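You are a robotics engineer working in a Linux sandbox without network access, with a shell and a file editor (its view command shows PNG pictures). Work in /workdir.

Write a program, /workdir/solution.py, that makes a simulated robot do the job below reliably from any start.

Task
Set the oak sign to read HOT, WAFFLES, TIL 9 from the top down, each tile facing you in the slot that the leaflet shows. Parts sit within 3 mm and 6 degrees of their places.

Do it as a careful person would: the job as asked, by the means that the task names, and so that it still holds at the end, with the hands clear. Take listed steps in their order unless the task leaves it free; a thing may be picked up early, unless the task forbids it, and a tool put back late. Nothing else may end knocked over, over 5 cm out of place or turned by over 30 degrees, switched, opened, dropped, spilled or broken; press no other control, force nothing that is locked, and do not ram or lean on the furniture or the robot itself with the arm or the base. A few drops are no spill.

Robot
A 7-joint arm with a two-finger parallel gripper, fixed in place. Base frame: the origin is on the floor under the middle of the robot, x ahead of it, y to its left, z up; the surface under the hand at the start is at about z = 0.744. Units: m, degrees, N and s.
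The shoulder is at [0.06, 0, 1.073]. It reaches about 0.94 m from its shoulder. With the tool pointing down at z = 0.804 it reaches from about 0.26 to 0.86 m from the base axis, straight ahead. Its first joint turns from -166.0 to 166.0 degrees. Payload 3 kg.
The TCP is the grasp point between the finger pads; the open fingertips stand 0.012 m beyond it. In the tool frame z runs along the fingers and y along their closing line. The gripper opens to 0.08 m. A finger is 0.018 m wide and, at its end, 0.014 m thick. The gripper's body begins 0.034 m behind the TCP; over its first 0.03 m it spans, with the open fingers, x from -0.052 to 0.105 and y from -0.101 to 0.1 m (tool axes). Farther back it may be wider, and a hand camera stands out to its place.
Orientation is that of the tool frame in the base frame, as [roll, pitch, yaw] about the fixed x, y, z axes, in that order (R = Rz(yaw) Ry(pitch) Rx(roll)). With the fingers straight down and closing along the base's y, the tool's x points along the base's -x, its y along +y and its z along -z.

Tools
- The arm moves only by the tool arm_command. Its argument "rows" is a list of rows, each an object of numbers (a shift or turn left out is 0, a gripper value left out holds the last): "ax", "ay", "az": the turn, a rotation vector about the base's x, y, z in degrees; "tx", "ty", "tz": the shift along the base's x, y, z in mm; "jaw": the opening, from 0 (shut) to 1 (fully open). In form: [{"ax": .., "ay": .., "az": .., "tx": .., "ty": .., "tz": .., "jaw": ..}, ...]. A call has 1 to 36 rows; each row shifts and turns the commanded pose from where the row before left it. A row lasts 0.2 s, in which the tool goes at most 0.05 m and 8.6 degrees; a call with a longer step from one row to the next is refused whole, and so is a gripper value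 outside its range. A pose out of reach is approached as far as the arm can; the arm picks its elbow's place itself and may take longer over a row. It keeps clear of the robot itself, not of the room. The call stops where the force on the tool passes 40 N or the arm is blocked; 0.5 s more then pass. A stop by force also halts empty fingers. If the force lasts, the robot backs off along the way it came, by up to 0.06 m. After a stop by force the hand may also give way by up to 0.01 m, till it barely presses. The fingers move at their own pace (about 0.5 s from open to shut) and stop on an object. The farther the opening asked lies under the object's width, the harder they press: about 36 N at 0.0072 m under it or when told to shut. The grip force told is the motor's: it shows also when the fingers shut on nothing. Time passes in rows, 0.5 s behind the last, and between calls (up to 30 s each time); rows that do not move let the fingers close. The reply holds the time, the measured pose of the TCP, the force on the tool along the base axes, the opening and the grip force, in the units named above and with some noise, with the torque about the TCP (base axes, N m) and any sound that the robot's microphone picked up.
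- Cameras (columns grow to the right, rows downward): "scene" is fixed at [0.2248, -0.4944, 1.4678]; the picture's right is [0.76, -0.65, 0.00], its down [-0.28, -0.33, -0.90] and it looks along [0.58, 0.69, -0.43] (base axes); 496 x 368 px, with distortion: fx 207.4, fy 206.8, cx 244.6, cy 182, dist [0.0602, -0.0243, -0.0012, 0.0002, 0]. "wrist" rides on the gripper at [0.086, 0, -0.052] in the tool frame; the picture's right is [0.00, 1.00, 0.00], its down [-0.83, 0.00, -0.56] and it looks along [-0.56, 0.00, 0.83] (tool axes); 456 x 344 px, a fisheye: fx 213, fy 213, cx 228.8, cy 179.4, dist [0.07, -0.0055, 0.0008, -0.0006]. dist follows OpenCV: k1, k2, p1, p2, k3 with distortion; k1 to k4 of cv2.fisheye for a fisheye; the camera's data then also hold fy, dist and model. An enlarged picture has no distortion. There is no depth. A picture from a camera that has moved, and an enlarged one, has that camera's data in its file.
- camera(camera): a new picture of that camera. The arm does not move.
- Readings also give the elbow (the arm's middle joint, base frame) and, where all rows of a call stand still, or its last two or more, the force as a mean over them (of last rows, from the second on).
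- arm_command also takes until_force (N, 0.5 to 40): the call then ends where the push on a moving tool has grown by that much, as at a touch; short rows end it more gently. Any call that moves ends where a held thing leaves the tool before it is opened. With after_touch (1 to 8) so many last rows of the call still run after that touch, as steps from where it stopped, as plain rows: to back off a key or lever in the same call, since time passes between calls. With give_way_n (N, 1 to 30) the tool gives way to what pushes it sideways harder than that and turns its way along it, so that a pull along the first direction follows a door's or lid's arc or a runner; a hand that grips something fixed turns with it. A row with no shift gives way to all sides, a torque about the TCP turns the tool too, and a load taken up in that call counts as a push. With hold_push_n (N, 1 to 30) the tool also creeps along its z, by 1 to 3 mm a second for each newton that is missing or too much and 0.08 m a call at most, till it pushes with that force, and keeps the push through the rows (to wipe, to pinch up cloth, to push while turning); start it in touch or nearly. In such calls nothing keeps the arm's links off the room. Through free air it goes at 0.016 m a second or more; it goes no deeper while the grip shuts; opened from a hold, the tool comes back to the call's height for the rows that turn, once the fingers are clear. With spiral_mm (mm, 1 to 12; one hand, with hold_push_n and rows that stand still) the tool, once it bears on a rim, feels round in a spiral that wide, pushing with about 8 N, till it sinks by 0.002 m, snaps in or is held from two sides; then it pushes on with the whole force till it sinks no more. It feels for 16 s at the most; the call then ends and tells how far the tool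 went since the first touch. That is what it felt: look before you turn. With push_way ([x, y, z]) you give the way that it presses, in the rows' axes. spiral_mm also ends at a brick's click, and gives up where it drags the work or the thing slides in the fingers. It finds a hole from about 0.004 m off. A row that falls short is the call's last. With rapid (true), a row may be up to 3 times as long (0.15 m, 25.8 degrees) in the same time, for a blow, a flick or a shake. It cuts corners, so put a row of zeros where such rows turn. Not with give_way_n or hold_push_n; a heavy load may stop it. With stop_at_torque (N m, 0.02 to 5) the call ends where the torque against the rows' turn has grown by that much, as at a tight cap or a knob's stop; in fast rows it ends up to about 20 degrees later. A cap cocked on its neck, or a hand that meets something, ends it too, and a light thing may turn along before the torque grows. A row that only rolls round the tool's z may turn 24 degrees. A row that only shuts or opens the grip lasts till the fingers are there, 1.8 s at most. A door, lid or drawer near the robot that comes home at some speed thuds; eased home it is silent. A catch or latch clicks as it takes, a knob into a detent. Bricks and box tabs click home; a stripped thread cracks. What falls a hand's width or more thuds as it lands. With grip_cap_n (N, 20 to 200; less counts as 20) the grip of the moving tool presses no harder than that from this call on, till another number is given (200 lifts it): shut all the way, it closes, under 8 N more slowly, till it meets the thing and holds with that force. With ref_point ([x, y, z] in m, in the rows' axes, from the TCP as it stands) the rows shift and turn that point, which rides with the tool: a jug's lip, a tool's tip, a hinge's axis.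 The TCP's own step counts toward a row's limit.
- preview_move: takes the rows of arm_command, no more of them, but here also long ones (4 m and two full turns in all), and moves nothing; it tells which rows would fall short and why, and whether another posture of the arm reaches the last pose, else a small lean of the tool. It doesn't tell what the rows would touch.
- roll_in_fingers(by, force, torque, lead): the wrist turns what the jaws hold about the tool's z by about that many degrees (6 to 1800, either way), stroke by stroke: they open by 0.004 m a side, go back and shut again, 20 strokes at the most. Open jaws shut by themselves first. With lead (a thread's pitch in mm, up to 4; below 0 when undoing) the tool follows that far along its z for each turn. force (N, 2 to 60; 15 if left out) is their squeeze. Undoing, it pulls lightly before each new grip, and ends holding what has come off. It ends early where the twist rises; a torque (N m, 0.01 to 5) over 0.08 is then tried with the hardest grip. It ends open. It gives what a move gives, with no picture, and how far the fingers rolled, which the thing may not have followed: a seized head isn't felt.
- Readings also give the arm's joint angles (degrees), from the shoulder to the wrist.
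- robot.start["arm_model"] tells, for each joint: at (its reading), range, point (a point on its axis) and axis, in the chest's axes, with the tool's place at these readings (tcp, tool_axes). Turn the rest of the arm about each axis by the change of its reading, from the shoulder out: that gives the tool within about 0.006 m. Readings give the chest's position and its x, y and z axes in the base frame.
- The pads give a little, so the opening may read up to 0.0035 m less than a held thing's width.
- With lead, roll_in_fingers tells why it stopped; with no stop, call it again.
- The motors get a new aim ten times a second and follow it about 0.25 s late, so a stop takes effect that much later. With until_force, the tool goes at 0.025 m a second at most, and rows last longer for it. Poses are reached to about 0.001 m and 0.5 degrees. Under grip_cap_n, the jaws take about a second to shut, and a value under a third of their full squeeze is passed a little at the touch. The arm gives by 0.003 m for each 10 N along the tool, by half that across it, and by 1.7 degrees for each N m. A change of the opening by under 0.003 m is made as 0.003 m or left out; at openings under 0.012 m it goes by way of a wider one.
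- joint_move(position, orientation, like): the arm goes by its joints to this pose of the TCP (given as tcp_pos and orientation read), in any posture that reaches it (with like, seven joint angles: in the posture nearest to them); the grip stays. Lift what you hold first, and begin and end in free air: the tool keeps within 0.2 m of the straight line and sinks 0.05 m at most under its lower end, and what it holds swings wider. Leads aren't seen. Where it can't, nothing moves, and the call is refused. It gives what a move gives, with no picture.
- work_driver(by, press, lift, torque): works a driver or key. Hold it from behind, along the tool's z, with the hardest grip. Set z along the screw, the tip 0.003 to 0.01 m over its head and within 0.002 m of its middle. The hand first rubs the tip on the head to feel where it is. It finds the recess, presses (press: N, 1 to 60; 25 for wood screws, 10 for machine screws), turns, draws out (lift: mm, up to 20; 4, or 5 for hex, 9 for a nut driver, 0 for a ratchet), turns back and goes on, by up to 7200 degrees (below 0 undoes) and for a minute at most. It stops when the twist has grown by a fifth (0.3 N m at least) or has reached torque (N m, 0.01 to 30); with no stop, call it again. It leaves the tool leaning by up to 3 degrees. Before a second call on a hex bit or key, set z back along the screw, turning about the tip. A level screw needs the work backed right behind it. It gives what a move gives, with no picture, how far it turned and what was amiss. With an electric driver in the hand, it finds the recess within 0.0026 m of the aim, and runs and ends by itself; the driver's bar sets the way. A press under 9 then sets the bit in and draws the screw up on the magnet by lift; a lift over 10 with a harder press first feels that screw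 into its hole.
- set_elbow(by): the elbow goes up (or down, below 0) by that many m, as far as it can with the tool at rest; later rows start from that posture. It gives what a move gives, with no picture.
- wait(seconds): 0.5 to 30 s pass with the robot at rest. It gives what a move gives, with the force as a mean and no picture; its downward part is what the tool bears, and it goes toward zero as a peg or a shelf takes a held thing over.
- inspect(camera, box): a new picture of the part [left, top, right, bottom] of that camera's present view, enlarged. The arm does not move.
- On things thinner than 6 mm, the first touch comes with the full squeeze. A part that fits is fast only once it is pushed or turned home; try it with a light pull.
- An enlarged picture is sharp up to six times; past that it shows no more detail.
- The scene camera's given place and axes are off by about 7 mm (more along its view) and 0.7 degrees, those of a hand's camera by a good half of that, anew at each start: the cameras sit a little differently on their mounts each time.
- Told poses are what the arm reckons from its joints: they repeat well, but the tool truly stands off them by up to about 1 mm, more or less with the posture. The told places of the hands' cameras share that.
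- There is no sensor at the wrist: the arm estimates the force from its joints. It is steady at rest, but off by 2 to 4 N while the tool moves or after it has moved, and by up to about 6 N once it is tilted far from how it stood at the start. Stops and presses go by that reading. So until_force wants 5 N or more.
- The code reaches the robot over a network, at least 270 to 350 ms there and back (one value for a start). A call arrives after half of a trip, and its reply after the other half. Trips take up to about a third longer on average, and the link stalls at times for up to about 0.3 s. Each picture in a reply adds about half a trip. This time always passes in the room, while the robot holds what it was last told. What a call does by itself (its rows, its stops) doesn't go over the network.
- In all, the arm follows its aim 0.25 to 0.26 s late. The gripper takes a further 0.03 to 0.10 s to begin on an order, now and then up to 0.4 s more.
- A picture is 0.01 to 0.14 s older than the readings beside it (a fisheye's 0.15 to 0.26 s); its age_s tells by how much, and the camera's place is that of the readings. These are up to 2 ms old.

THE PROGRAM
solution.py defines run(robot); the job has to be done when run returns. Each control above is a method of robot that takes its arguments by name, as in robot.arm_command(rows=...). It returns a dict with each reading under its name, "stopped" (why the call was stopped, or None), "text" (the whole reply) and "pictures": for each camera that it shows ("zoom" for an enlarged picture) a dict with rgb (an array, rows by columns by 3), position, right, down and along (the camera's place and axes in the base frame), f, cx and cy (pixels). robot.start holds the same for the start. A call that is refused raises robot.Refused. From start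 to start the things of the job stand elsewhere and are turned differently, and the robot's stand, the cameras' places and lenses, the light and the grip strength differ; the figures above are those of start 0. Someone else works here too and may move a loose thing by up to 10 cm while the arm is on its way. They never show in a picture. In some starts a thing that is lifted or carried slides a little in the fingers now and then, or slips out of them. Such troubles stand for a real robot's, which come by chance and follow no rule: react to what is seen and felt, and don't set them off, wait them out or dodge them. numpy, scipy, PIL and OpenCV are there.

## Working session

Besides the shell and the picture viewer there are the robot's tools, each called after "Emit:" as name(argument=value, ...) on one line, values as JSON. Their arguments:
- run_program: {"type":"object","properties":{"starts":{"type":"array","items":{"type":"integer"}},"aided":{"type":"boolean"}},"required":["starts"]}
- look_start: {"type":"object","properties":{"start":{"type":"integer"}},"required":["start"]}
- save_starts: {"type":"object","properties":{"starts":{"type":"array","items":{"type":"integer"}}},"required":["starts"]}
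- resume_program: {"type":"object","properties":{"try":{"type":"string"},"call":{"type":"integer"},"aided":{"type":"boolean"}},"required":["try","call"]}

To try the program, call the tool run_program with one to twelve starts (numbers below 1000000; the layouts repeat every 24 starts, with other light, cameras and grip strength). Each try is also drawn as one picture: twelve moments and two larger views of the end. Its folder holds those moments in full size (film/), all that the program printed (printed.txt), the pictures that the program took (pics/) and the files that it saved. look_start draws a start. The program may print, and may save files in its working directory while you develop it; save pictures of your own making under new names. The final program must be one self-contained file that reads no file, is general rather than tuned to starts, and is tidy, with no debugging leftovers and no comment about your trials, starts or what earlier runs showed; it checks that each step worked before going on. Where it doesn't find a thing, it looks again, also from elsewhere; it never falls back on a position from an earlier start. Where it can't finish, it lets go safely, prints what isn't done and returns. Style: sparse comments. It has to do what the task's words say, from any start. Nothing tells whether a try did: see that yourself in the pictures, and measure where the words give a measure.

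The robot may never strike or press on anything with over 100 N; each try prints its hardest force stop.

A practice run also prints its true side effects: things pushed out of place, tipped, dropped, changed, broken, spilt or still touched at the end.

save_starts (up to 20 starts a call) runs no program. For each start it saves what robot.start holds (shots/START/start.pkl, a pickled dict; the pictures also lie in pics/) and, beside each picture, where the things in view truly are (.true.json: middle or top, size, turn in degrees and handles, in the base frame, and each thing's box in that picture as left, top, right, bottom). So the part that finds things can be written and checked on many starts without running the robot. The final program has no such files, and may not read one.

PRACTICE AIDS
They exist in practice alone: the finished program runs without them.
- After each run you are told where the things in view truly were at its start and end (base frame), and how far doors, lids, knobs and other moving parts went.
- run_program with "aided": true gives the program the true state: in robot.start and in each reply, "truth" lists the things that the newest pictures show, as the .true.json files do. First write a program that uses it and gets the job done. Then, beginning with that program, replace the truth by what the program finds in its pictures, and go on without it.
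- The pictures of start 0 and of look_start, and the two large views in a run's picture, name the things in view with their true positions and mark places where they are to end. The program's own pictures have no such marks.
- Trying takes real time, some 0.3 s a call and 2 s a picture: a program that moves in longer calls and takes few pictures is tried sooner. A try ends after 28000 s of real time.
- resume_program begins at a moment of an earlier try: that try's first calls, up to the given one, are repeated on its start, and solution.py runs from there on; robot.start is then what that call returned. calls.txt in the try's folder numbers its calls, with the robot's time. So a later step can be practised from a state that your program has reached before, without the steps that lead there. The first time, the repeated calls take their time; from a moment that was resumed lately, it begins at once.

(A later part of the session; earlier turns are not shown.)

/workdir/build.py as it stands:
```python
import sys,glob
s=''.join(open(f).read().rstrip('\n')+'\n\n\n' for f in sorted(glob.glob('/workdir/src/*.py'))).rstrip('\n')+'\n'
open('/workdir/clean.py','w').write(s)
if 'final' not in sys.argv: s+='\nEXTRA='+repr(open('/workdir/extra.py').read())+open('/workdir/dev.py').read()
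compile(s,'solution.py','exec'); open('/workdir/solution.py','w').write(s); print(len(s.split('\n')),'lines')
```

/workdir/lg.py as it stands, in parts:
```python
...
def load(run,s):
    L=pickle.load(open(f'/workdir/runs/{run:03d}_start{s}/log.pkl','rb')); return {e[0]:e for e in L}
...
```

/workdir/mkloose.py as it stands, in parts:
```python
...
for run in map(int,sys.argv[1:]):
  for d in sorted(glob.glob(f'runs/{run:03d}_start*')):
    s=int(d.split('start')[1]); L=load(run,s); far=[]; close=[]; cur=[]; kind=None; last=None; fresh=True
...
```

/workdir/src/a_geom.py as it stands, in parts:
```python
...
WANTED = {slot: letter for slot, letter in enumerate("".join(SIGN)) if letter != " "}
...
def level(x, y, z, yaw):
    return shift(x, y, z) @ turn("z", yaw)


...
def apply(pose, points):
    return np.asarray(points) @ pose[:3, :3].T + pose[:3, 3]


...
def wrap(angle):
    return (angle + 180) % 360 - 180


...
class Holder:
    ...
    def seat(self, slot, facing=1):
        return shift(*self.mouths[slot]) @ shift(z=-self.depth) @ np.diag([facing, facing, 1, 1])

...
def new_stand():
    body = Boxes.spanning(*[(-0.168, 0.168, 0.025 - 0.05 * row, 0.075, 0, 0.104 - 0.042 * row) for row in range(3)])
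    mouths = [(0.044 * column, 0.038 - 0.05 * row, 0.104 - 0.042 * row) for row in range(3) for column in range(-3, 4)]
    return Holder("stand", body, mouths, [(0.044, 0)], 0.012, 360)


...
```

Emit:
run_program(starts=[2053,2054,2055,2056,2057,2058,2059,2060,2061,2062,2063,2065], aided=true)

```text
start 2053: the program ran to its end; ended at 471 s after 235 calls; force stops 0; side effects: none; picture: runs/028_start2053/film.png
truly, at the start (base frame, m): oak sign stand middle [0.522, 0.325, 0.789], turned -105.0 degrees; letter a tile middle [0.261, 0.635, 0.773], turned -12.0 degrees; letter e tile middle [0.315, 0.623, 0.773], turned -12.0 degrees; letter f tile middle [0.37, 0.611, 0.773], turned -12.0 degrees; letter f tile middle [0.246, 0.566, 0.773], turned -12.0 degrees; letter h tile middle [0.3, 0.555, 0.773], turned -12.0 degrees; letter i tile middle [0.355, 0.543, 0.773], turned -12.0 degrees; letter l tile middle [0.231, 0.498, 0.773], turned -12.0 degrees; letter l tile middle [0.286, 0.486, 0.773], turned -12.0 degrees; letter o tile middle [0.727, 0.196, 0.773], turned -58.0 degrees; letter s tile middle [0.788, 0.101, 0.773], turned -58.0 degrees; letter t tile middle [0.668, 0.158, 0.773], turned -58.0 degrees; letter t tile middle [0.699, 0.111, 0.773], turned -58.0 degrees; letter w tile middle [0.729, 0.064, 0.773], turned -58.0 degrees; number nine tile middle [0.639, 0.073, 0.773], turned -58.0 degrees; number six tile middle [0.609, 0.121, 0.773], turned -58.0 degrees
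truly, at the end (base frame, m): oak sign stand middle [0.522, 0.325, 0.789], turned -105.0 degrees; letter a tile middle [0.533, 0.413, 0.817], turned -105.0 degrees; letter e tile middle [0.488, 0.243, 0.817], turned -105.0 degrees; letter f tile middle [0.521, 0.371, 0.817], turned -105.0 degrees; letter f tile middle [0.51, 0.328, 0.817], turned -105.0 degrees; letter h tile middle [0.57, 0.358, 0.859], turned -104.0 degrees; letter i tile middle [0.473, 0.384, 0.775], turned -105.0 degrees; letter l tile middle [0.462, 0.341, 0.775], turned -105.0 degrees; letter l tile middle [0.499, 0.285, 0.817], turned -105.0 degrees; letter o tile middle [0.559, 0.315, 0.859], turned -105.0 degrees; letter s tile middle [0.476, 0.2, 0.817], turned -106.0 degrees; letter t tile middle [0.485, 0.426, 0.775], turned -105.0 degrees; letter t tile middle [0.547, 0.272, 0.859], turned -106.0 degrees; letter w tile middle [0.544, 0.456, 0.817], turned -105.0 degrees; number nine tile middle [0.439, 0.256, 0.775], turned -105.0 degrees; letter m tile middle [0.34, 0.474, 0.773], turned -12.0 degrees

start 2054: the program ran to its end; ended at 591 s after 287 calls; force stops 0; side effects: none; picture: runs/028_start2054/film.png
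truly, at the start (base frame, m): oak sign stand middle [0.811, -0.038, 0.797], turned 54.0 degrees; letter a tile middle [0.649, -0.416, 0.78], turned 81.0 degrees; letter e tile middle [0.657, -0.361, 0.78], turned 81.0 degrees; letter f tile middle [0.666, -0.306, 0.78], turned 81.0 degrees; letter f tile middle [0.718, -0.427, 0.78], turned 81.0 degrees; letter h tile middle [0.727, -0.372, 0.78], turned 81.0 degrees; letter i tile middle [0.735, -0.316, 0.78], turned 81.0 degrees; letter l tile middle [0.787, -0.438, 0.78], turned 81.0 degrees; letter l tile middle [0.796, -0.383, 0.78], turned 81.0 degrees; letter o tile middle [0.688, 0.226, 0.78], turned 124.0 degrees; letter s tile middle [0.626, 0.319, 0.78], turned 124.0 degrees; letter t tile middle [0.747, 0.264, 0.78], turned 124.0 degrees; letter t tile middle [0.716, 0.311, 0.78], turned 124.0 degrees; letter w tile middle [0.685, 0.358, 0.78], turned 124.0 degrees; number nine tile middle [0.774, 0.35, 0.78], turned 124.0 degrees; waffle sign leaflet middle [0.405, 0.197, 0.877], turned 85.0 degrees
truly, at the end (base frame, m): oak sign stand middle [0.805, -0.042, 0.797], turned 56.0 degrees; letter a tile middle [0.766, -0.121, 0.824], turned 56.0 degrees; letter e tile middle [0.864, 0.025, 0.824], turned 56.0 degrees; letter f tile middle [0.815, -0.048, 0.824], turned 56.0 degrees; letter f tile middle [0.79, -0.085, 0.824], turned 56.0 degrees; letter h tile middle [0.75, -0.057, 0.866], turned 56.0 degrees; letter i tile middle [0.832, -0.113, 0.782], turned 56.0 degrees; letter l tile middle [0.84, -0.012, 0.824], turned 56.0 degrees; letter l tile middle [0.857, -0.077, 0.782], turned 56.0 degrees; letter o tile middle [0.774, -0.021, 0.866], turned 56.0 degrees; letter s tile middle [0.889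, 0.061, 0.824], turned 56.0 degrees; letter t tile middle [0.799, 0.015, 0.866], turned 56.0 degrees; letter t tile middle [0.808, -0.15, 0.782], turned 56.0 degrees; letter w tile middle [0.741, -0.157, 0.824], turned 56.0 degrees; number nine tile middle [0.907, -0.004, 0.782], turned 56.0 degrees; letter m tile middle [0.805, -0.329, 0.78], turned 78.0 degrees

start 2055: the program ran to its end; ended at 543 s after 260 calls; force stops 0; side effects: none; picture: runs/028_start2055/film.png
truly, at the start (base frame, m): oak sign stand middle [0.765, -0.115, 0.783], turned 176.0 degrees; letter a tile middle [0.453, -0.36, 0.767], turned 48.0 degrees; letter e tile middle [0.49, -0.319, 0.767], turned 48.0 degrees; letter f tile middle [0.528, -0.277, 0.767], turned 48.0 degrees; letter f tile middle [0.505, -0.407, 0.767], turned 48.0 degrees; letter h tile middle [0.542, -0.365, 0.767], turned 48.0 degrees; letter i tile middle [0.58, -0.324, 0.767], turned 48.0 degrees; letter l tile middle [0.557, -0.454, 0.767], turned 48.0 degrees; letter l tile middle [0.594, -0.412, 0.767], turned 48.0 degrees; letter o tile middle [0.616, 0.206, 0.767], turned 68.0 degrees; letter s tile middle [0.657, 0.31, 0.767], turned 68.0 degrees; letter t tile middle [0.681, 0.18, 0.767], turned 68.0 degrees; letter t tile middle [0.702, 0.232, 0.767], turned 68.0 degrees; letter w tile middle [0.723, 0.284, 0.767], turned 68.0 degrees; waffle sign leaflet middle [0.435, 0.143, 0.864], turned 94.0 degrees; tile holder middle [0.542, -0.365, 0.74], turned 48.0 degrees
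truly, at the end (base frame, m): oak sign stand middle [0.765, -0.115, 0.783], turned 176.0 degrees; letter a tile middle [0.853, -0.109, 0.811], turned 176.0 degrees; letter e tile middle [0.678, -0.098, 0.811], turned 176.0 degrees; letter f tile middle [0.765, -0.103, 0.811], turned 176.0 degrees; letter f tile middle [0.809, -0.106, 0.811], turned 177.0 degrees; letter h tile middle [0.807, -0.156, 0.853], turned 177.0 degrees; letter i tile middle [0.813, -0.056, 0.769], turned 177.0 degrees; letter l tile middle [0.769, -0.053, 0.769], turned 176.0 degrees; letter l tile middle [0.722, -0.1, 0.811], turned 176.0 degrees; letter o tile middle [0.763, -0.153, 0.853], turned 176.0 degrees; letter s tile middle [0.634, -0.095, 0.811], turned 176.0 degrees; letter t tile middle [0.857, -0.059, 0.769], turned 176.0 degrees; letter t tile middle [0.718, -0.15, 0.853], turned 176.0 degrees; letter w tile middle [0.897, -0.111, 0.811], turned 176.0 degrees; number nine tile middle [0.681, -0.048, 0.769], turned 176.0 degrees; number six tile middle [0.747, 0.154, 0.767], turned 68.0 degrees
Trying again: a tile slipped out of the fingers.

start 2056: the program ran to its end; ended at 799 s after 381 calls; force stops 0; side effects: none; picture: runs/028_start2056/film.png
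truly, at the start (base frame, m): oak sign stand middle [0.586, 0.588, 0.783], turned 46.0 degrees; letter a tile middle [0.679, 0.252, 0.766], turned 104.0 degrees; letter e tile middle [0.665, 0.307, 0.766], turned 104.0 degrees; letter f tile middle [0.652, 0.361, 0.766], turned 104.0 degrees; letter f tile middle [0.747, 0.269, 0.766], turned 104.0 degrees; letter h tile middle [0.733, 0.324, 0.766], turned 104.0 degrees; letter i tile middle [0.72, 0.378, 0.766], turned 104.0 degrees; letter l tile middle [0.815, 0.286, 0.766], turned 104.0 degrees; letter l tile middle [0.801, 0.34, 0.766], turned 104.0 degrees; letter o tile middle [0.328, 0.645, 0.766], turned 130.0 degrees; letter s tile middle [0.257, 0.731, 0.766], turned 130.0 degrees; letter t tile middle [0.382, 0.69, 0.766], turned 130.0 degrees; letter t tile middle [0.346, 0.733, 0.766], turned 130.0 degrees; letter w tile middle [0.311, 0.776, 0.766], turned 130.0 degrees; number nine tile middle [0.4, 0.778, 0.766], turned 130.0 degrees; waffle sign leaflet middle [0.216, 0.453, 0.864], turned 144.0 degrees
truly, at the end (base frame, m): oak sign stand middle [0.59, 0.562, 0.783], turned 38.0 degrees; letter a tile middle [0.529, 0.498, 0.81], turned 38.0 degrees; letter e tile middle [0.667, 0.606, 0.81], turned 38.0 degrees; letter f tile middle [0.598, 0.552, 0.81], turned 38.0 degrees; letter f tile middle [0.564, 0.526, 0.81], turned 38.0 degrees; letter h tile middle [0.533, 0.565, 0.852], turned 38.0 degrees; letter i tile middle [0.594, 0.486, 0.768], turned 38.0 degrees; letter l tile middle [0.629, 0.513, 0.768], turned 38.0 degrees; letter l tile middle [0.632, 0.579, 0.81], turned 38.0 degrees; letter o tile middle [0.567, 0.591, 0.852], turned 38.0 degrees; letter s tile middle [0.701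, 0.633, 0.81], turned 38.0 degrees; letter t tile middle [0.56, 0.459, 0.768], turned 38.0 degrees; letter t tile middle [0.601, 0.619, 0.852], turned 38.0 degrees; letter w tile middle [0.494, 0.471, 0.81], turned 38.0 degrees; number nine tile middle [0.698, 0.567, 0.768], turned 38.0 degrees; tile holder middle [0.732, 0.324, 0.74], turned 101.0 degrees
Trying again: a tile slipped out of the fingers.

start 2057: the program ran to its end; ended at 641 s after 313 calls; force stops 0; side effects: none; picture: runs/028_start2057/film.png
truly, at the start (base frame, m): oak sign stand middle [0.673, 0.375, 0.79], turned 52.0 degrees; letter a tile middle [0.812, 0.085, 0.773], turned 156.0 degrees; letter e tile middle [0.761, 0.107, 0.773], turned 156.0 degrees; letter f tile middle [0.71, 0.13, 0.773], turned 156.0 degrees; letter f tile middle [0.841, 0.149, 0.773], turned 156.0 degrees; letter h tile middle [0.79, 0.171, 0.773], turned 156.0 degrees; letter i tile middle [0.739, 0.194, 0.773], turned 156.0 degrees; letter l tile middle [0.869, 0.213, 0.773], turned 156.0 degrees; letter l tile middle [0.818, 0.235, 0.773], turned 156.0 degrees; letter o tile middle [0.508, 0.539, 0.773], turned 136.0 degrees; letter s tile middle [0.427, 0.617, 0.773], turned 136.0 degrees; letter t tile middle [0.557, 0.59, 0.773], turned 136.0 degrees; letter t tile middle [0.516, 0.629, 0.773], turned 136.0 degrees; letter w tile middle [0.476, 0.667, 0.773], turned 136.0 degrees; number nine tile middle [0.564, 0.679, 0.773], turned 136.0 degrees
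truly, at the end (base frame, m): oak sign stand middle [0.665, 0.369, 0.79], turned 53.0 degrees; letter a tile middle [0.622, 0.291, 0.817], turned 53.0 degrees; letter e tile middle [0.727, 0.433, 0.817], turned 53.0 degrees; letter f tile middle [0.674, 0.362, 0.817], turned 54.0 degrees; letter f tile middle [0.648, 0.327, 0.817], turned 53.0 degrees; letter h tile middle [0.608, 0.356, 0.859], turned 53.0 degrees; letter i tile middle [0.689, 0.296, 0.775], turned 53.0 degrees; letter l tile middle [0.7, 0.397, 0.817], turned 53.0 degrees; letter l tile middle [0.715, 0.332, 0.775], turned 53.0 degrees; letter o tile middle [0.635, 0.392, 0.859], turned 53.0 degrees; letter s tile middle [0.754, 0.468, 0.817], turned 53.0 degrees; letter t tile middle [0.662, 0.261, 0.775], turned 53.0 degrees; letter t tile middle [0.661, 0.426, 0.859], turned 53.0 degrees; letter w tile middle [0.595, 0.256, 0.817], turned 53.0 degrees; number nine tile middle [0.768, 0.402, 0.775], turned 53.0 degrees; letter m tile middle [0.771, 0.26, 0.773], turned 156.0 degrees

start 2058: the program ran to its end; ended at 694 s after 337 calls; force stops 0; side effects: none; picture: runs/028_start2058/film.png
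truly, at the start (base frame, m): oak sign stand middle [0.707, 0.46, 0.794], turned 21.0 degrees; letter a tile middle [0.849, 0.087, 0.778], turned 167.0 degrees; letter e tile middle [0.794, 0.099, 0.778], turned 167.0 degrees; letter f tile middle [0.739, 0.111, 0.778], turned 167.0 degrees; letter f tile middle [0.864, 0.155, 0.778], turned 167.0 degrees; letter h tile middle [0.809, 0.167, 0.778], turned 167.0 degrees; letter i tile middle [0.755, 0.18, 0.778], turned 167.0 degrees; letter l tile middle [0.879, 0.223, 0.778], turned 167.0 degrees; letter l tile middle [0.825, 0.236, 0.778], turned 167.0 degrees; letter o tile middle [0.439, 0.565, 0.778], turned 114.0 degrees; letter s tile middle [0.394, 0.667, 0.778], turned 114.0 degrees; letter t tile middle [0.503, 0.594, 0.778], turned 114.0 degrees; letter t tile middle [0.48, 0.645, 0.778], turned 114.0 degrees; letter w tile middle [0.457, 0.696, 0.778], turned 114.0 degrees; number nine tile middle [0.544, 0.674, 0.778], turned 114.0 degrees; waffle sign leaflet middle [0.311, 0.366, 0.875], turned 147.0 degrees
truly, at the end (base frame, m): oak sign stand middle [0.701, 0.449, 0.794], turned 20.0 degrees; letter a tile middle [0.623, 0.408, 0.822], turned 20.0 degrees; letter e tile middle [0.788, 0.468, 0.822], turned 20.0 degrees; letter f tile middle [0.706, 0.438, 0.822], turned 20.0 degrees; letter f tile middle [0.665, 0.423, 0.822], turned 20.0 degrees; letter h tile middle [0.647, 0.47, 0.864], turned 20.0 degrees; letter i tile middle [0.682, 0.376, 0.78], turned 20.0 degrees; letter l tile middle [0.747, 0.453, 0.822], turned 20.0 degrees; letter l tile middle [0.723, 0.391, 0.78], turned 20.0 degrees; letter o tile middle [0.688, 0.484, 0.864], turned 20.0 degrees; letter s tile middle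 [0.829, 0.483, 0.822], turned 20.0 degrees; letter t tile middle [0.641, 0.36, 0.78], turned 20.0 degrees; letter t tile middle [0.729, 0.5, 0.864], turned 20.0 degrees; letter w tile middle [0.582, 0.392, 0.822], turned 20.0 degrees; number nine tile middle [0.806, 0.421, 0.78], turned 20.0 degrees; letter m tile middle [0.774, 0.25, 0.778], turned 168.0 degrees

start 2059: the program ran to its end; ended at 629 s after 318 calls; force stops 0; side effects: none; picture: runs/028_start2059/film.png
truly, at the start (base frame, m): oak sign stand middle [0.609, 0.453, 0.782], turned -124.0 degrees; letter a tile middle [0.743, 0.183, 0.766], turned 116.0 degrees; letter e tile middle [0.719, 0.234, 0.766], turned 116.0 degrees; letter f tile middle [0.695, 0.284, 0.766], turned 116.0 degrees; letter f tile middle [0.806, 0.214, 0.766], turned 116.0 degrees; letter h tile middle [0.782, 0.264, 0.766], turned 116.0 degrees; letter i tile middle [0.758, 0.315, 0.766], turned 116.0 degrees; letter l tile middle [0.869, 0.244, 0.766], turned 116.0 degrees; letter l tile middle [0.845, 0.294, 0.766], turned 116.0 degrees; letter o tile middle [0.371, 0.595, 0.766], turned 151.0 degrees; letter s tile middle [0.273, 0.65, 0.766], turned 151.0 degrees; letter t tile middle [0.405, 0.656, 0.766], turned 151.0 degrees; letter t tile middle [0.356, 0.683, 0.766], turned 151.0 degrees; letter w tile middle [0.308, 0.711, 0.766], turned 151.0 degrees; number nine tile middle [0.391, 0.744, 0.766], turned 151.0 degrees
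truly, at the end (base frame, m): oak sign stand middle [0.609, 0.453, 0.782], turned -124.0 degrees; letter a tile middle [0.649, 0.533, 0.81], turned -124.0 degrees; letter e tile middle [0.55, 0.386, 0.81], turned -124.0 degrees; letter f tile middle [0.599, 0.46, 0.81], turned -124.0 degrees; letter f tile middle [0.623, 0.496, 0.81], turned -124.0 degrees; letter h tile middle [0.665, 0.467, 0.852], turned -124.0 degrees; letter i tile middle [0.582, 0.523, 0.768], turned -124.0 degrees; letter l tile middle [0.574, 0.423, 0.81], turned -124.0 degrees; letter l tile middle [0.557, 0.488, 0.768], turned -124.0 degrees; letter o tile middle [0.64, 0.431, 0.852], turned -124.0 degrees; letter s tile middle [0.525, 0.35, 0.81], turned -124.0 degrees; letter t tile middle [0.606, 0.56, 0.768], turned -124.0 degrees; letter t tile middle [0.616, 0.395, 0.852], turned -124.0 degrees; letter w tile middle [0.673, 0.569, 0.81], turned -124.0 degrees; number nine tile middle [0.508, 0.415, 0.768], turned -124.0 degrees; waffle sign leaflet middle [0.164, 0.419, 0.863], turned 130.0 degrees

start 2060: the program ran to its end; ended at 531 s after 256 calls; force stops 0; side effects: none; picture: runs/028_start2060/film.png
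truly, at the start (base frame, m): oak sign stand middle [0.621, 0.441, 0.795], turned -7.0 degrees; letter a tile middle [0.761, 0.032, 0.779], turned 140.0 degrees; letter e tile middle [0.718, 0.068, 0.779], turned 140.0 degrees; letter f tile middle [0.675, 0.104, 0.779], turned 140.0 degrees; letter f tile middle [0.806, 0.086, 0.779], turned 140.0 degrees; letter h tile middle [0.763, 0.122, 0.779], turned 140.0 degrees; letter i tile middle [0.72, 0.158, 0.779], turned 140.0 degrees; letter l tile middle [0.851, 0.139, 0.779], turned 140.0 degrees; letter l tile middle [0.808, 0.175, 0.779], turned 140.0 degrees; letter o tile middle [0.365, 0.567, 0.779], turned 133.0 degrees; letter s tile middle [0.29, 0.649, 0.779], turned 133.0 degrees; letter t tile middle [0.417, 0.614, 0.779], turned 133.0 degrees; letter t tile middle [0.379, 0.655, 0.779], turned 133.0 degrees; letter w tile middle [0.341, 0.697, 0.779], turned 133.0 degrees; number nine tile middle [0.431, 0.703, 0.779], turned 133.0 degrees; waffle sign leaflet middle [0.272, 0.334, 0.876], turned 142.0 degrees
truly, at the end (base frame, m): oak sign stand middle [0.621, 0.441, 0.795], turned -7.0 degrees; letter a tile middle [0.532, 0.44, 0.823], turned -7.0 degrees; letter e tile middle [0.707, 0.417, 0.823], turned -8.0 degrees; letter f tile middle [0.619, 0.429, 0.823], turned -8.0 degrees; letter f tile middle [0.576, 0.434, 0.823], turned -7.0 degrees; letter h tile middle [0.582, 0.484, 0.865], turned -8.0 degrees; letter i tile middle [0.57, 0.385, 0.781], turned -7.0 degrees; letter l tile middle [0.663, 0.423, 0.823], turned -7.0 degrees; letter l tile middle [0.613, 0.379, 0.781], turned -7.0 degrees; letter o tile middle [0.626, 0.478, 0.865], turned -7.0 degrees; letter s tile middle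 [0.751, 0.412, 0.823], turned -7.0 degrees; letter t tile middle [0.526, 0.391, 0.781], turned -7.0 degrees; letter t tile middle [0.669, 0.473, 0.865], turned -7.0 degrees; letter w tile middle [0.489, 0.446, 0.823], turned -8.0 degrees; number nine tile middle [0.7, 0.368, 0.781], turned -8.0 degrees; waffle sign leaflet middle [0.272, 0.334, 0.876], turned 142.0 degrees

start 2061: the program ran to its end; ended at 502 s after 255 calls; force stops 0; side effects: none; picture: runs/028_start2061/film.png
truly, at the start (base frame, m): oak sign stand middle [0.224, 0.63, 0.788], turned -114.0 degrees; letter a tile middle [0.045, 0.853, 0.771], turned -57.0 degrees; letter e tile middle [0.075, 0.806, 0.771], turned -57.0 degrees; letter f tile middle [0.106, 0.759, 0.771], turned -57.0 degrees; letter f tile middle [-0.014, 0.815, 0.771], turned -57.0 degrees; letter h tile middle [0.016, 0.768, 0.771], turned -57.0 degrees; letter i tile middle [0.047, 0.721, 0.771], turned -57.0 degrees; letter l tile middle [-0.073, 0.777, 0.771], turned -57.0 degrees; letter l tile middle [-0.042, 0.73, 0.771], turned -57.0 degrees; letter o tile middle [0.427, 0.523, 0.771], turned -24.0 degrees; letter s tile middle [0.53, 0.477, 0.771], turned -24.0 degrees; letter t tile middle [0.399, 0.459, 0.771], turned -24.0 degrees; letter t tile middle [0.45, 0.436, 0.771], turned -24.0 degrees; letter w tile middle [0.501, 0.414, 0.771], turned -24.0 degrees; number nine tile middle [0.422, 0.372, 0.771], turned -24.0 degrees; number six tile middle [0.37, 0.395, 0.771], turned -24.0 degrees
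truly, at the end (base frame, m): oak sign stand middle [0.224, 0.63, 0.788], turned -114.0 degrees; letter a tile middle [0.249, 0.715, 0.815], turned -114.0 degrees; letter e tile middle [0.178, 0.554, 0.815], turned -114.0 degrees; letter f tile middle [0.213, 0.634, 0.815], turned -114.0 degrees; letter f tile middle [0.231, 0.675, 0.815], turned -114.0 degrees; letter h tile middle [0.277, 0.655, 0.857], turned -114.0 degrees; letter i tile middle [0.185, 0.695, 0.773], turned -114.0 degrees; letter l tile middle [0.195, 0.594, 0.815], turned -114.0 degrees; letter l tile middle [0.167, 0.654, 0.773], turned -114.0 degrees; letter o tile middle [0.259, 0.614, 0.857], turned -114.0 degrees; letter s tile middle [0.16, 0.513, 0.815], turned -114.0 degrees; letter t tile middle [0.203, 0.735, 0.773], turned -114.0 degrees; letter t tile middle [0.241, 0.574, 0.857], turned -114.0 degrees; letter w tile middle [0.267, 0.755, 0.815], turned -114.0 degrees; number nine tile middle [0.132, 0.574, 0.773], turned -114.0 degrees; letter p tile middle [0.478, 0.5, 0.771], turned -24.0 degrees

start 2062: the program ran to its end; ended at 770 s after 331 calls; force stops 0; side effects: none; picture: runs/028_start2062/film.png
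truly, at the start (base frame, m): oak sign stand middle [0.801, -0.136, 0.794], turned -15.0 degrees; letter a tile middle [0.461, -0.478, 0.777], turned 49.0 degrees; letter e tile middle [0.498, -0.436, 0.777], turned 49.0 degrees; letter f tile middle [0.535, -0.394, 0.777], turned 49.0 degrees; letter f tile middle [0.514, -0.524, 0.777], turned 49.0 degrees; letter h tile middle [0.551, -0.482, 0.777], turned 49.0 degrees; letter i tile middle [0.588, -0.44, 0.777], turned 49.0 degrees; letter l tile middle [0.566, -0.571, 0.777], turned 49.0 degrees; letter l tile middle [0.603, -0.529, 0.777], turned 49.0 degrees; letter o tile middle [0.704, 0.042, 0.777], turned 101.0 degrees; letter s tile middle [0.683, 0.152, 0.777], turned 101.0 degrees; letter t tile middle [0.772, 0.055, 0.777], turned 101.0 degrees; letter t tile middle [0.762, 0.11, 0.777], turned 101.0 degrees; letter w tile middle [0.752, 0.165, 0.777], turned 101.0 degrees; number nine tile middle [0.831, 0.123, 0.777], turned 101.0 degrees; tile holder middle [0.551, -0.482, 0.751], turned 49.0 degrees
truly, at the end (base frame, m): oak sign stand middle [0.79, -0.133, 0.794], turned -16.0 degrees; letter a tile middle [0.703, -0.121, 0.821], turned -16.0 degrees; letter e tile middle [0.871, -0.168, 0.821], turned -16.0 degrees; letter f tile middle [0.787, -0.145, 0.821], turned -16.0 degrees; letter f tile middle [0.745, -0.133, 0.821], turned -16.0 degrees; letter h tile middle [0.758, -0.085, 0.863], turned -16.0 degrees; letter i tile middle [0.732, -0.181, 0.779], turned -16.0 degrees; letter l tile middle [0.829, -0.156, 0.821], turned -16.0 degrees; letter l tile middle [0.774, -0.193, 0.779], turned -16.0 degrees; letter o tile middle [0.801, -0.097, 0.863], turned -16.0 degrees; letter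 s tile middle [0.914, -0.179, 0.821], turned -16.0 degrees; letter t tile middle [0.842, -0.108, 0.863], turned -16.0 degrees; letter t tile middle [0.689, -0.169, 0.779], turned -16.0 degrees; letter w tile middle [0.66, -0.109, 0.821], turned -16.0 degrees; number nine tile middle [0.859, -0.216, 0.779], turned -16.0 degrees; number six tile middle [0.841, 0.066, 0.777], turned 100.0 degrees

start 2063: the program ran to its end; ended at 620 s after 289 calls; force stops 0; side effects: none; picture: runs/028_start2063/film.png
truly, at the start (base frame, m): oak sign stand middle [0.817, -0.025, 0.793], turned 5.0 degrees; letter a tile middle [0.572, -0.319, 0.777], turned 87.0 degrees; letter e tile middle [0.575, -0.263, 0.777], turned 87.0 degrees; letter f tile middle [0.578, -0.207, 0.777], turned 87.0 degrees; letter f tile middle [0.642, -0.323, 0.777], turned 87.0 degrees; letter h tile middle [0.645, -0.267, 0.777], turned 87.0 degrees; letter i tile middle [0.648, -0.211, 0.777], turned 87.0 degrees; letter l tile middle [0.711, -0.327, 0.777], turned 87.0 degrees; letter l tile middle [0.715, -0.272, 0.777], turned 87.0 degrees; letter o tile middle [0.58, 0.139, 0.777], turned 78.0 degrees; letter s tile middle [0.603, 0.249, 0.777], turned 78.0 degrees; letter t tile middle [0.649, 0.125, 0.777], turned 78.0 degrees; letter t tile middle [0.66, 0.18, 0.777], turned 78.0 degrees; letter w tile middle [0.671, 0.235, 0.777], turned 78.0 degrees; number nine tile middle [0.729, 0.166, 0.777], turned 78.0 degrees; tile holder middle [0.645, -0.267, 0.75], turned 87.0 degrees
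truly, at the end (base frame, m): oak sign stand middle [0.846, -0.009, 0.793], turned 4.0 degrees; letter a tile middle [0.76, -0.026, 0.821], turned 4.0 degrees; letter e tile middle [0.935, -0.016, 0.821], turned 4.0 degrees; letter f tile middle [0.847, -0.021, 0.821], turned 4.0 degrees; letter f tile middle [0.804, -0.023, 0.821], turned 4.0 degrees; letter h tile middle [0.8, 0.026, 0.863], turned 4.0 degrees; letter i tile middle [0.807, -0.074, 0.779], turned 4.0 degrees; letter l tile middle [0.891, -0.018, 0.821], turned 4.0 degrees; letter l tile middle [0.851, -0.071, 0.779], turned 4.0 degrees; letter o tile middle [0.845, 0.029, 0.863], turned 4.0 degrees; letter s tile middle [0.979, -0.013, 0.821], turned 4.0 degrees; letter t tile middle [0.763, -0.077, 0.779], turned 4.0 degrees; letter t tile middle [0.888, 0.031, 0.863], turned 4.0 degrees; letter w tile middle [0.716, -0.029, 0.821], turned 4.0 degrees; number nine tile middle [0.938, -0.066, 0.779], turned 4.0 degrees; number six tile middle [0.716, 0.111, 0.777], turned 78.0 degrees

start 2065: the program ran to its end; ended at 443 s after 235 calls; force stops 0; side effects: none; picture: runs/028_start2065/film.png
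truly, at the start (base frame, m): oak sign stand middle [0.316, 0.494, 0.798], turned -92.0 degrees; letter a tile middle [0.077, 0.808, 0.782], turned -31.0 degrees; letter e tile middle [0.125, 0.779, 0.782], turned -31.0 degrees; letter f tile middle [0.173, 0.75, 0.782], turned -31.0 degrees; letter f tile middle [0.041, 0.748, 0.782], turned -31.0 degrees; letter h tile middle [0.089, 0.719, 0.782], turned -31.0 degrees; letter i tile middle [0.137, 0.69, 0.782], turned -31.0 degrees; letter l tile middle [0.005, 0.688, 0.782], turned -31.0 degrees; letter l tile middle [0.053, 0.659, 0.782], turned -31.0 degrees; letter o tile middle [0.563, 0.395, 0.782], turned -44.0 degrees; letter s tile middle [0.643, 0.317, 0.782], turned -44.0 degrees; letter t tile middle [0.514, 0.345, 0.782], turned -44.0 degrees; letter t tile middle [0.554, 0.306, 0.782], turned -44.0 degrees; letter w tile middle [0.594, 0.267, 0.782], turned -44.0 degrees; number nine tile middle [0.505, 0.256, 0.782], turned -44.0 degrees; number six tile middle [0.465, 0.295, 0.782], turned -44.0 degrees
truly, at the end (base frame, m): oak sign stand middle [0.316, 0.494, 0.798], turned -92.0 degrees; letter a tile middle [0.307, 0.582, 0.826], turned -92.0 degrees; letter e tile middle [0.301, 0.406, 0.826], turned -92.0 degrees; letter f tile middle [0.305, 0.538, 0.826], turned -92.0 degrees; letter f tile middle [0.304, 0.494, 0.826], turned -92.0 degrees; letter h tile middle [0.355, 0.537, 0.868], turned -92.0 degrees; letter i tile middle [0.255, 0.54, 0.784], turned -92.0 degrees; letter l tile middle [0.302, 0.45, 0.826], turned -92.0 degrees; letter l tile middle [0.254, 0.496, 0.784], turned -92.0 degrees; letter o tile middle [0.354, 0.492, 0.868], turned -92.0 degrees; letter s tile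 middle [0.299, 0.362, 0.826], turned -92.0 degrees; letter t tile middle [0.257, 0.584, 0.784], turned -92.0 degrees; letter t tile middle [0.352, 0.448, 0.868], turned -92.0 degrees; letter w tile middle [0.309, 0.627, 0.826], turned -92.0 degrees; number nine tile middle [0.251, 0.408, 0.784], turned -92.0 degrees; letter m tile middle [0.101, 0.63, 0.782], turned -31.0 degrees
```

```bash
cd /workdir && cat > chk.py <<'E'
from lg import *
import sys
run=int(sys.argv[1])
for d in sorted(glob.glob(f'runs/{run:03d}_start*')):
    s=int(d.split('start')[1]); L=load(run,s)
    T=next(L[k][3]['truth'] for k in sorted(L)[::-1] if L[k][3].get('truth'))
    st=next(t for t in T if 'stand' in t['name']); S=new_stand()
    nm=lambda l:'number nine tile' if l=='9' else f'letter {l.lower()} tile'
    best=None
    for dy in np.arange(-.5,.51,.1):
        P=level(*np.subtract(st['centre'],[0,0,.052]),st['yaw']+dy); e=[]
        for k,l in WANTED.items():
            c=apply(P@S.seat(k),[0,0,.0295]); t=min((t for t in T if t['name']==nm(l)),key=lambda t:norm(c-t['centre']),default=None)
            e.append((99,99,99) if t is None else (1e3*norm(c-t['centre']),abs(wrap(t['yaw']-st['yaw'])),t['tilt']))
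        e=np.max(e,0)
        if best is None or e[0]<best[0]: best=e
    print(s,best)
E
python chk.py 27; python chk.py 28; for s in 2063 2056; do grep -E "SLIDE|AGAIN|TROUBLE|LAID|CRASH|REFUSED|UNSEATED" runs/028_start$s/out.txt | cut -c1-150; done
```

```text
2040 [0.99 0.   0.  ]
2043 [1.01 1.   0.  ]
2044 [1.38 0.   0.  ]
2045 [1.11 0.   0.  ]
2046 [1.49 1.   0.  ]
2047 [1.08 1.   0.  ]
2048 [1.44 1.   0.  ]
2049 [1.42 0.   0.  ]
2050 [0.93 1.   0.  ]
2051 [1.26 1.   0.  ]
2052 [1.65 0.   0.  ]
7 [1.65 1.   0.  ]
2053 [0.96 1.   0.  ]
2054 [1.36 0.   0.  ]
2055 [0.9 1.  0. ]
2056 [1.41 0.   0.  ]
2057 [1.12 1.   0.  ]
2058 [1.3 0.  0. ]
2059 [1.33 0.   0.  ]
2060 [0.96 1.   0.  ]
2061 [1.2 0.  0. ]
2062 [1.16 0.   0.  ]
2063 [1.45 0.   0.  ]
2065 [0.9 0.  0. ]
[29] find_again AGAIN stand (859.8,5.4,740.6,4.0) home (816.4,-24.7,740.8,4.9) 0.8s
[29] slide SLIDE stand grip [-125.   50.  100.] goal (732.4,-12.7,740.8,4.9) got (859.8,5.4,740.6,4.0) 0.8s
[39] find_again AGAIN stand (786.7,-2.3,740.7,5.7) home (859.8,5.4,740.6,4.0) 0.8s
[39] slide SLIDE stand grip [-66.  50. 100.] goal (775.8,-6.6,740.6,4.0) got (786.7,-2.3,740.7,5.7) 0.9s
[49] find_again AGAIN stand (735.6,-11.8,740.6,5.9) home (859.8,5.4,740.6,4.0) 0.8s
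[49] slide SLIDE stand grip [  0.  50. 100.] goal (726.7,-14.3,740.7,4.0) got (735.6,-11.8,740.6,5.9) 0.9s
[284] find_again AGAIN stand (846.1,-9.5,740.3,3.5) home (859.8,5.4,740.6,4.0) 1.0s
[284] slide SLIDE stand grip [-125.   50.  100.] goal (859.8,-6.6,740.6,4.0) got (846.1,-9.5,740.3,3.5) 1.2s
[35] find_again AGAIN stand (535.7,611.9,729.8,26.6) home (586.1,589.4,730.5,46.3) 0.8s
[35] slide SLIDE stand grip [-125.   50.  100.] goal (538.1,589.4,730.5,19.3) got (535.7,611.9,729.8,26.6) 0.9s
[45] find_again AGAIN stand (546.5,575.5,730.1,21.4) home (586.1,589.4,730.5,46.3) 0.8s
[45] slide SLIDE stand grip [-3.1 50.  99.6] goal (547.7,575.9,729.8,19.3) got (546.5,575.5,730.1,21.4) 0.9s
[55] find_again AGAIN rack (300.9,704.0,730.6,130.2) home (345.1,733.8,730.1,129.8) 0.5s
[55] slide SLIDE rack grip [ 0. 70. 57.] goal (301.2,703.2,730.5,129.8) got (300.9,704.0,730.6,130.2) 0.7s
[81] find_again AGAIN rack (687.3,311.1,730.1,104.8) home (734.1,326.2,730.1,104.4) 0.5s
[81] slide SLIDE rack grip [ 0.  0. 57.] goal (688.0,309.7,730.5,104.4) got (687.3,311.1,730.1,104.8) 0.7s
[137] TROUBLE in insert a tile slipped out of the fingers
[322] find_again AGAIN rack (732.9,325.6,730.6,101.7) home (734.1,326.2,730.1,104.4) 0.3s
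[322] slide SLIDE rack grip [56.  0. 57.] goal (734.1,326.2,730.1,104.4) got (732.9,325.6,730.6,101.7) 0.5s
[363] find_again AGAIN rack (344.8,736.3,730.2,130.3) home (345.1,733.8,730.1,129.8) 0.4s
[363] slide SLIDE rack grip [ 0. 70. 57.] goal (345.1,733.8,730.1,129.8) got (344.8,736.3,730.2,130.3) 0.5s
[376] find_again AGAIN stand (591.0,563.2,730.0,38.3) home (586.1,589.4,730.5,46.3) 2.5s
[376] slide SLIDE stand grip [-125.   50.  100.] goal (586.1,589.4,730.5,46.3) got (591.0,563.2,730.0,38.3) 2.6s
```

```bash
cd /workdir && cp -r src src_bak28 && python build.py final && grep -nE "#" solution.py | grep -v -- "-----" | cut -c1-170; grep -nE "open\(|pickle|truth|print\(" solution.py
```

```text
2067 lines
19:SIGN = ("  HOT  ", "WAFFLES", " TIL 9 ")  # slot by slot, as on the leaflet
165:# Each thing's frame has x to its right, y to its back and z up from its foot.
181:    facing: int = 1  # -1 if it faces its holder's back
182:    likeness: dict = field(default_factory=dict)  # (facing, letter) -> best match so far
251:STRETCH = 0.713  # shoulder to wrist, a little short of a straight arm
509:# An edge point is a row: place (3), tangent (3), way to the brighter side (3), and how it is told:
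510:# 0 by light, 1 by colour, 0.5 by both.
584:    share: float  # of the expected edge points, those that were found in place
675:RIM = np.array([(a + (k + 0.5) / count * (b - a), (b - a) / count)  # place and length of each piece
952:ZOOM = 130  # half the side of an enlarged picture, in pixels
972:        self.held = None  # pose of the held tile in the tool's frame
973:        self.left_at = None  # pose in which a tile was last known to be, once it is out of the hand
1079:OVERVIEW = 1.13  # a height of the tool that clears everything on the table
1090:        self.strays = []  # poses of loose tiles that are left for later
1091:        self.on_table = [arm.pose[:3, 3]]  # more points that the table is known to reach under
1224:        if apart(guess, holder.pose) > 0.03:  # someone else has put it there
1390:CLEAR, TIGHT = 0.0025, 0.0008  # room to leave round the hand, and round the fingers at a loose tile
1391:PLAY = 0.008  # by which the fingers open round a thing
1400:# Tool poses in a tile's frame: the side of the camera, the tilt, the shift along the tile, and the depth of the grip.
1407:# Poses in which a tile is let go, in its seat's frame. Leaning forward and only part of the way in, it keeps
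1408:# the hand off the rows above. The last is kept for a tile that sits badly in the fingers.
1413:# Grips across the stand's top tier, in the stand's frame.
1418:# A slanting grip across a lying tile's width, in its frame, with which it can be stood up.
1689:        lever = 0.55 * norm(holder.body.halves[-1, :2])  # of the table's drag against a turn
1756:        self.tile = self.target = None  # the tile that is out of its slot, and the slot of the sign that it is for
1757:        self.attempts = []  # tool poses in which that tile has been tried
1758:        self.postponed = []  # where the tiles that are left for later were last known to be
1783:    # -- handling
1943:        beyond = (0.007 if heavy else 0.002) / apart(holder.pose, goal)  # for the arm's give and the play
1945:        relief = shift(z=0.004 * heavy)  # takes some of the weight off the table
1954:    # -- the order of work
2031:        troubles = Counter()  # by the number of tiles still missing
848:def leaflet_print():
870:    points, shades = leaflet_print()
1934:        print(f"A loose tile {why}.")
1991:            print(f"The {WANTED[target]} or its slot is out of reach.")
2040:                print(f"Trying again: {trouble}.")
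2064:            print(f"Stopped: {trouble}.")
2066:        print(f"Not done: {WANTED[slot]} in row {slot // 7 + 1}, slot {slot % 7 + 1}.")
```

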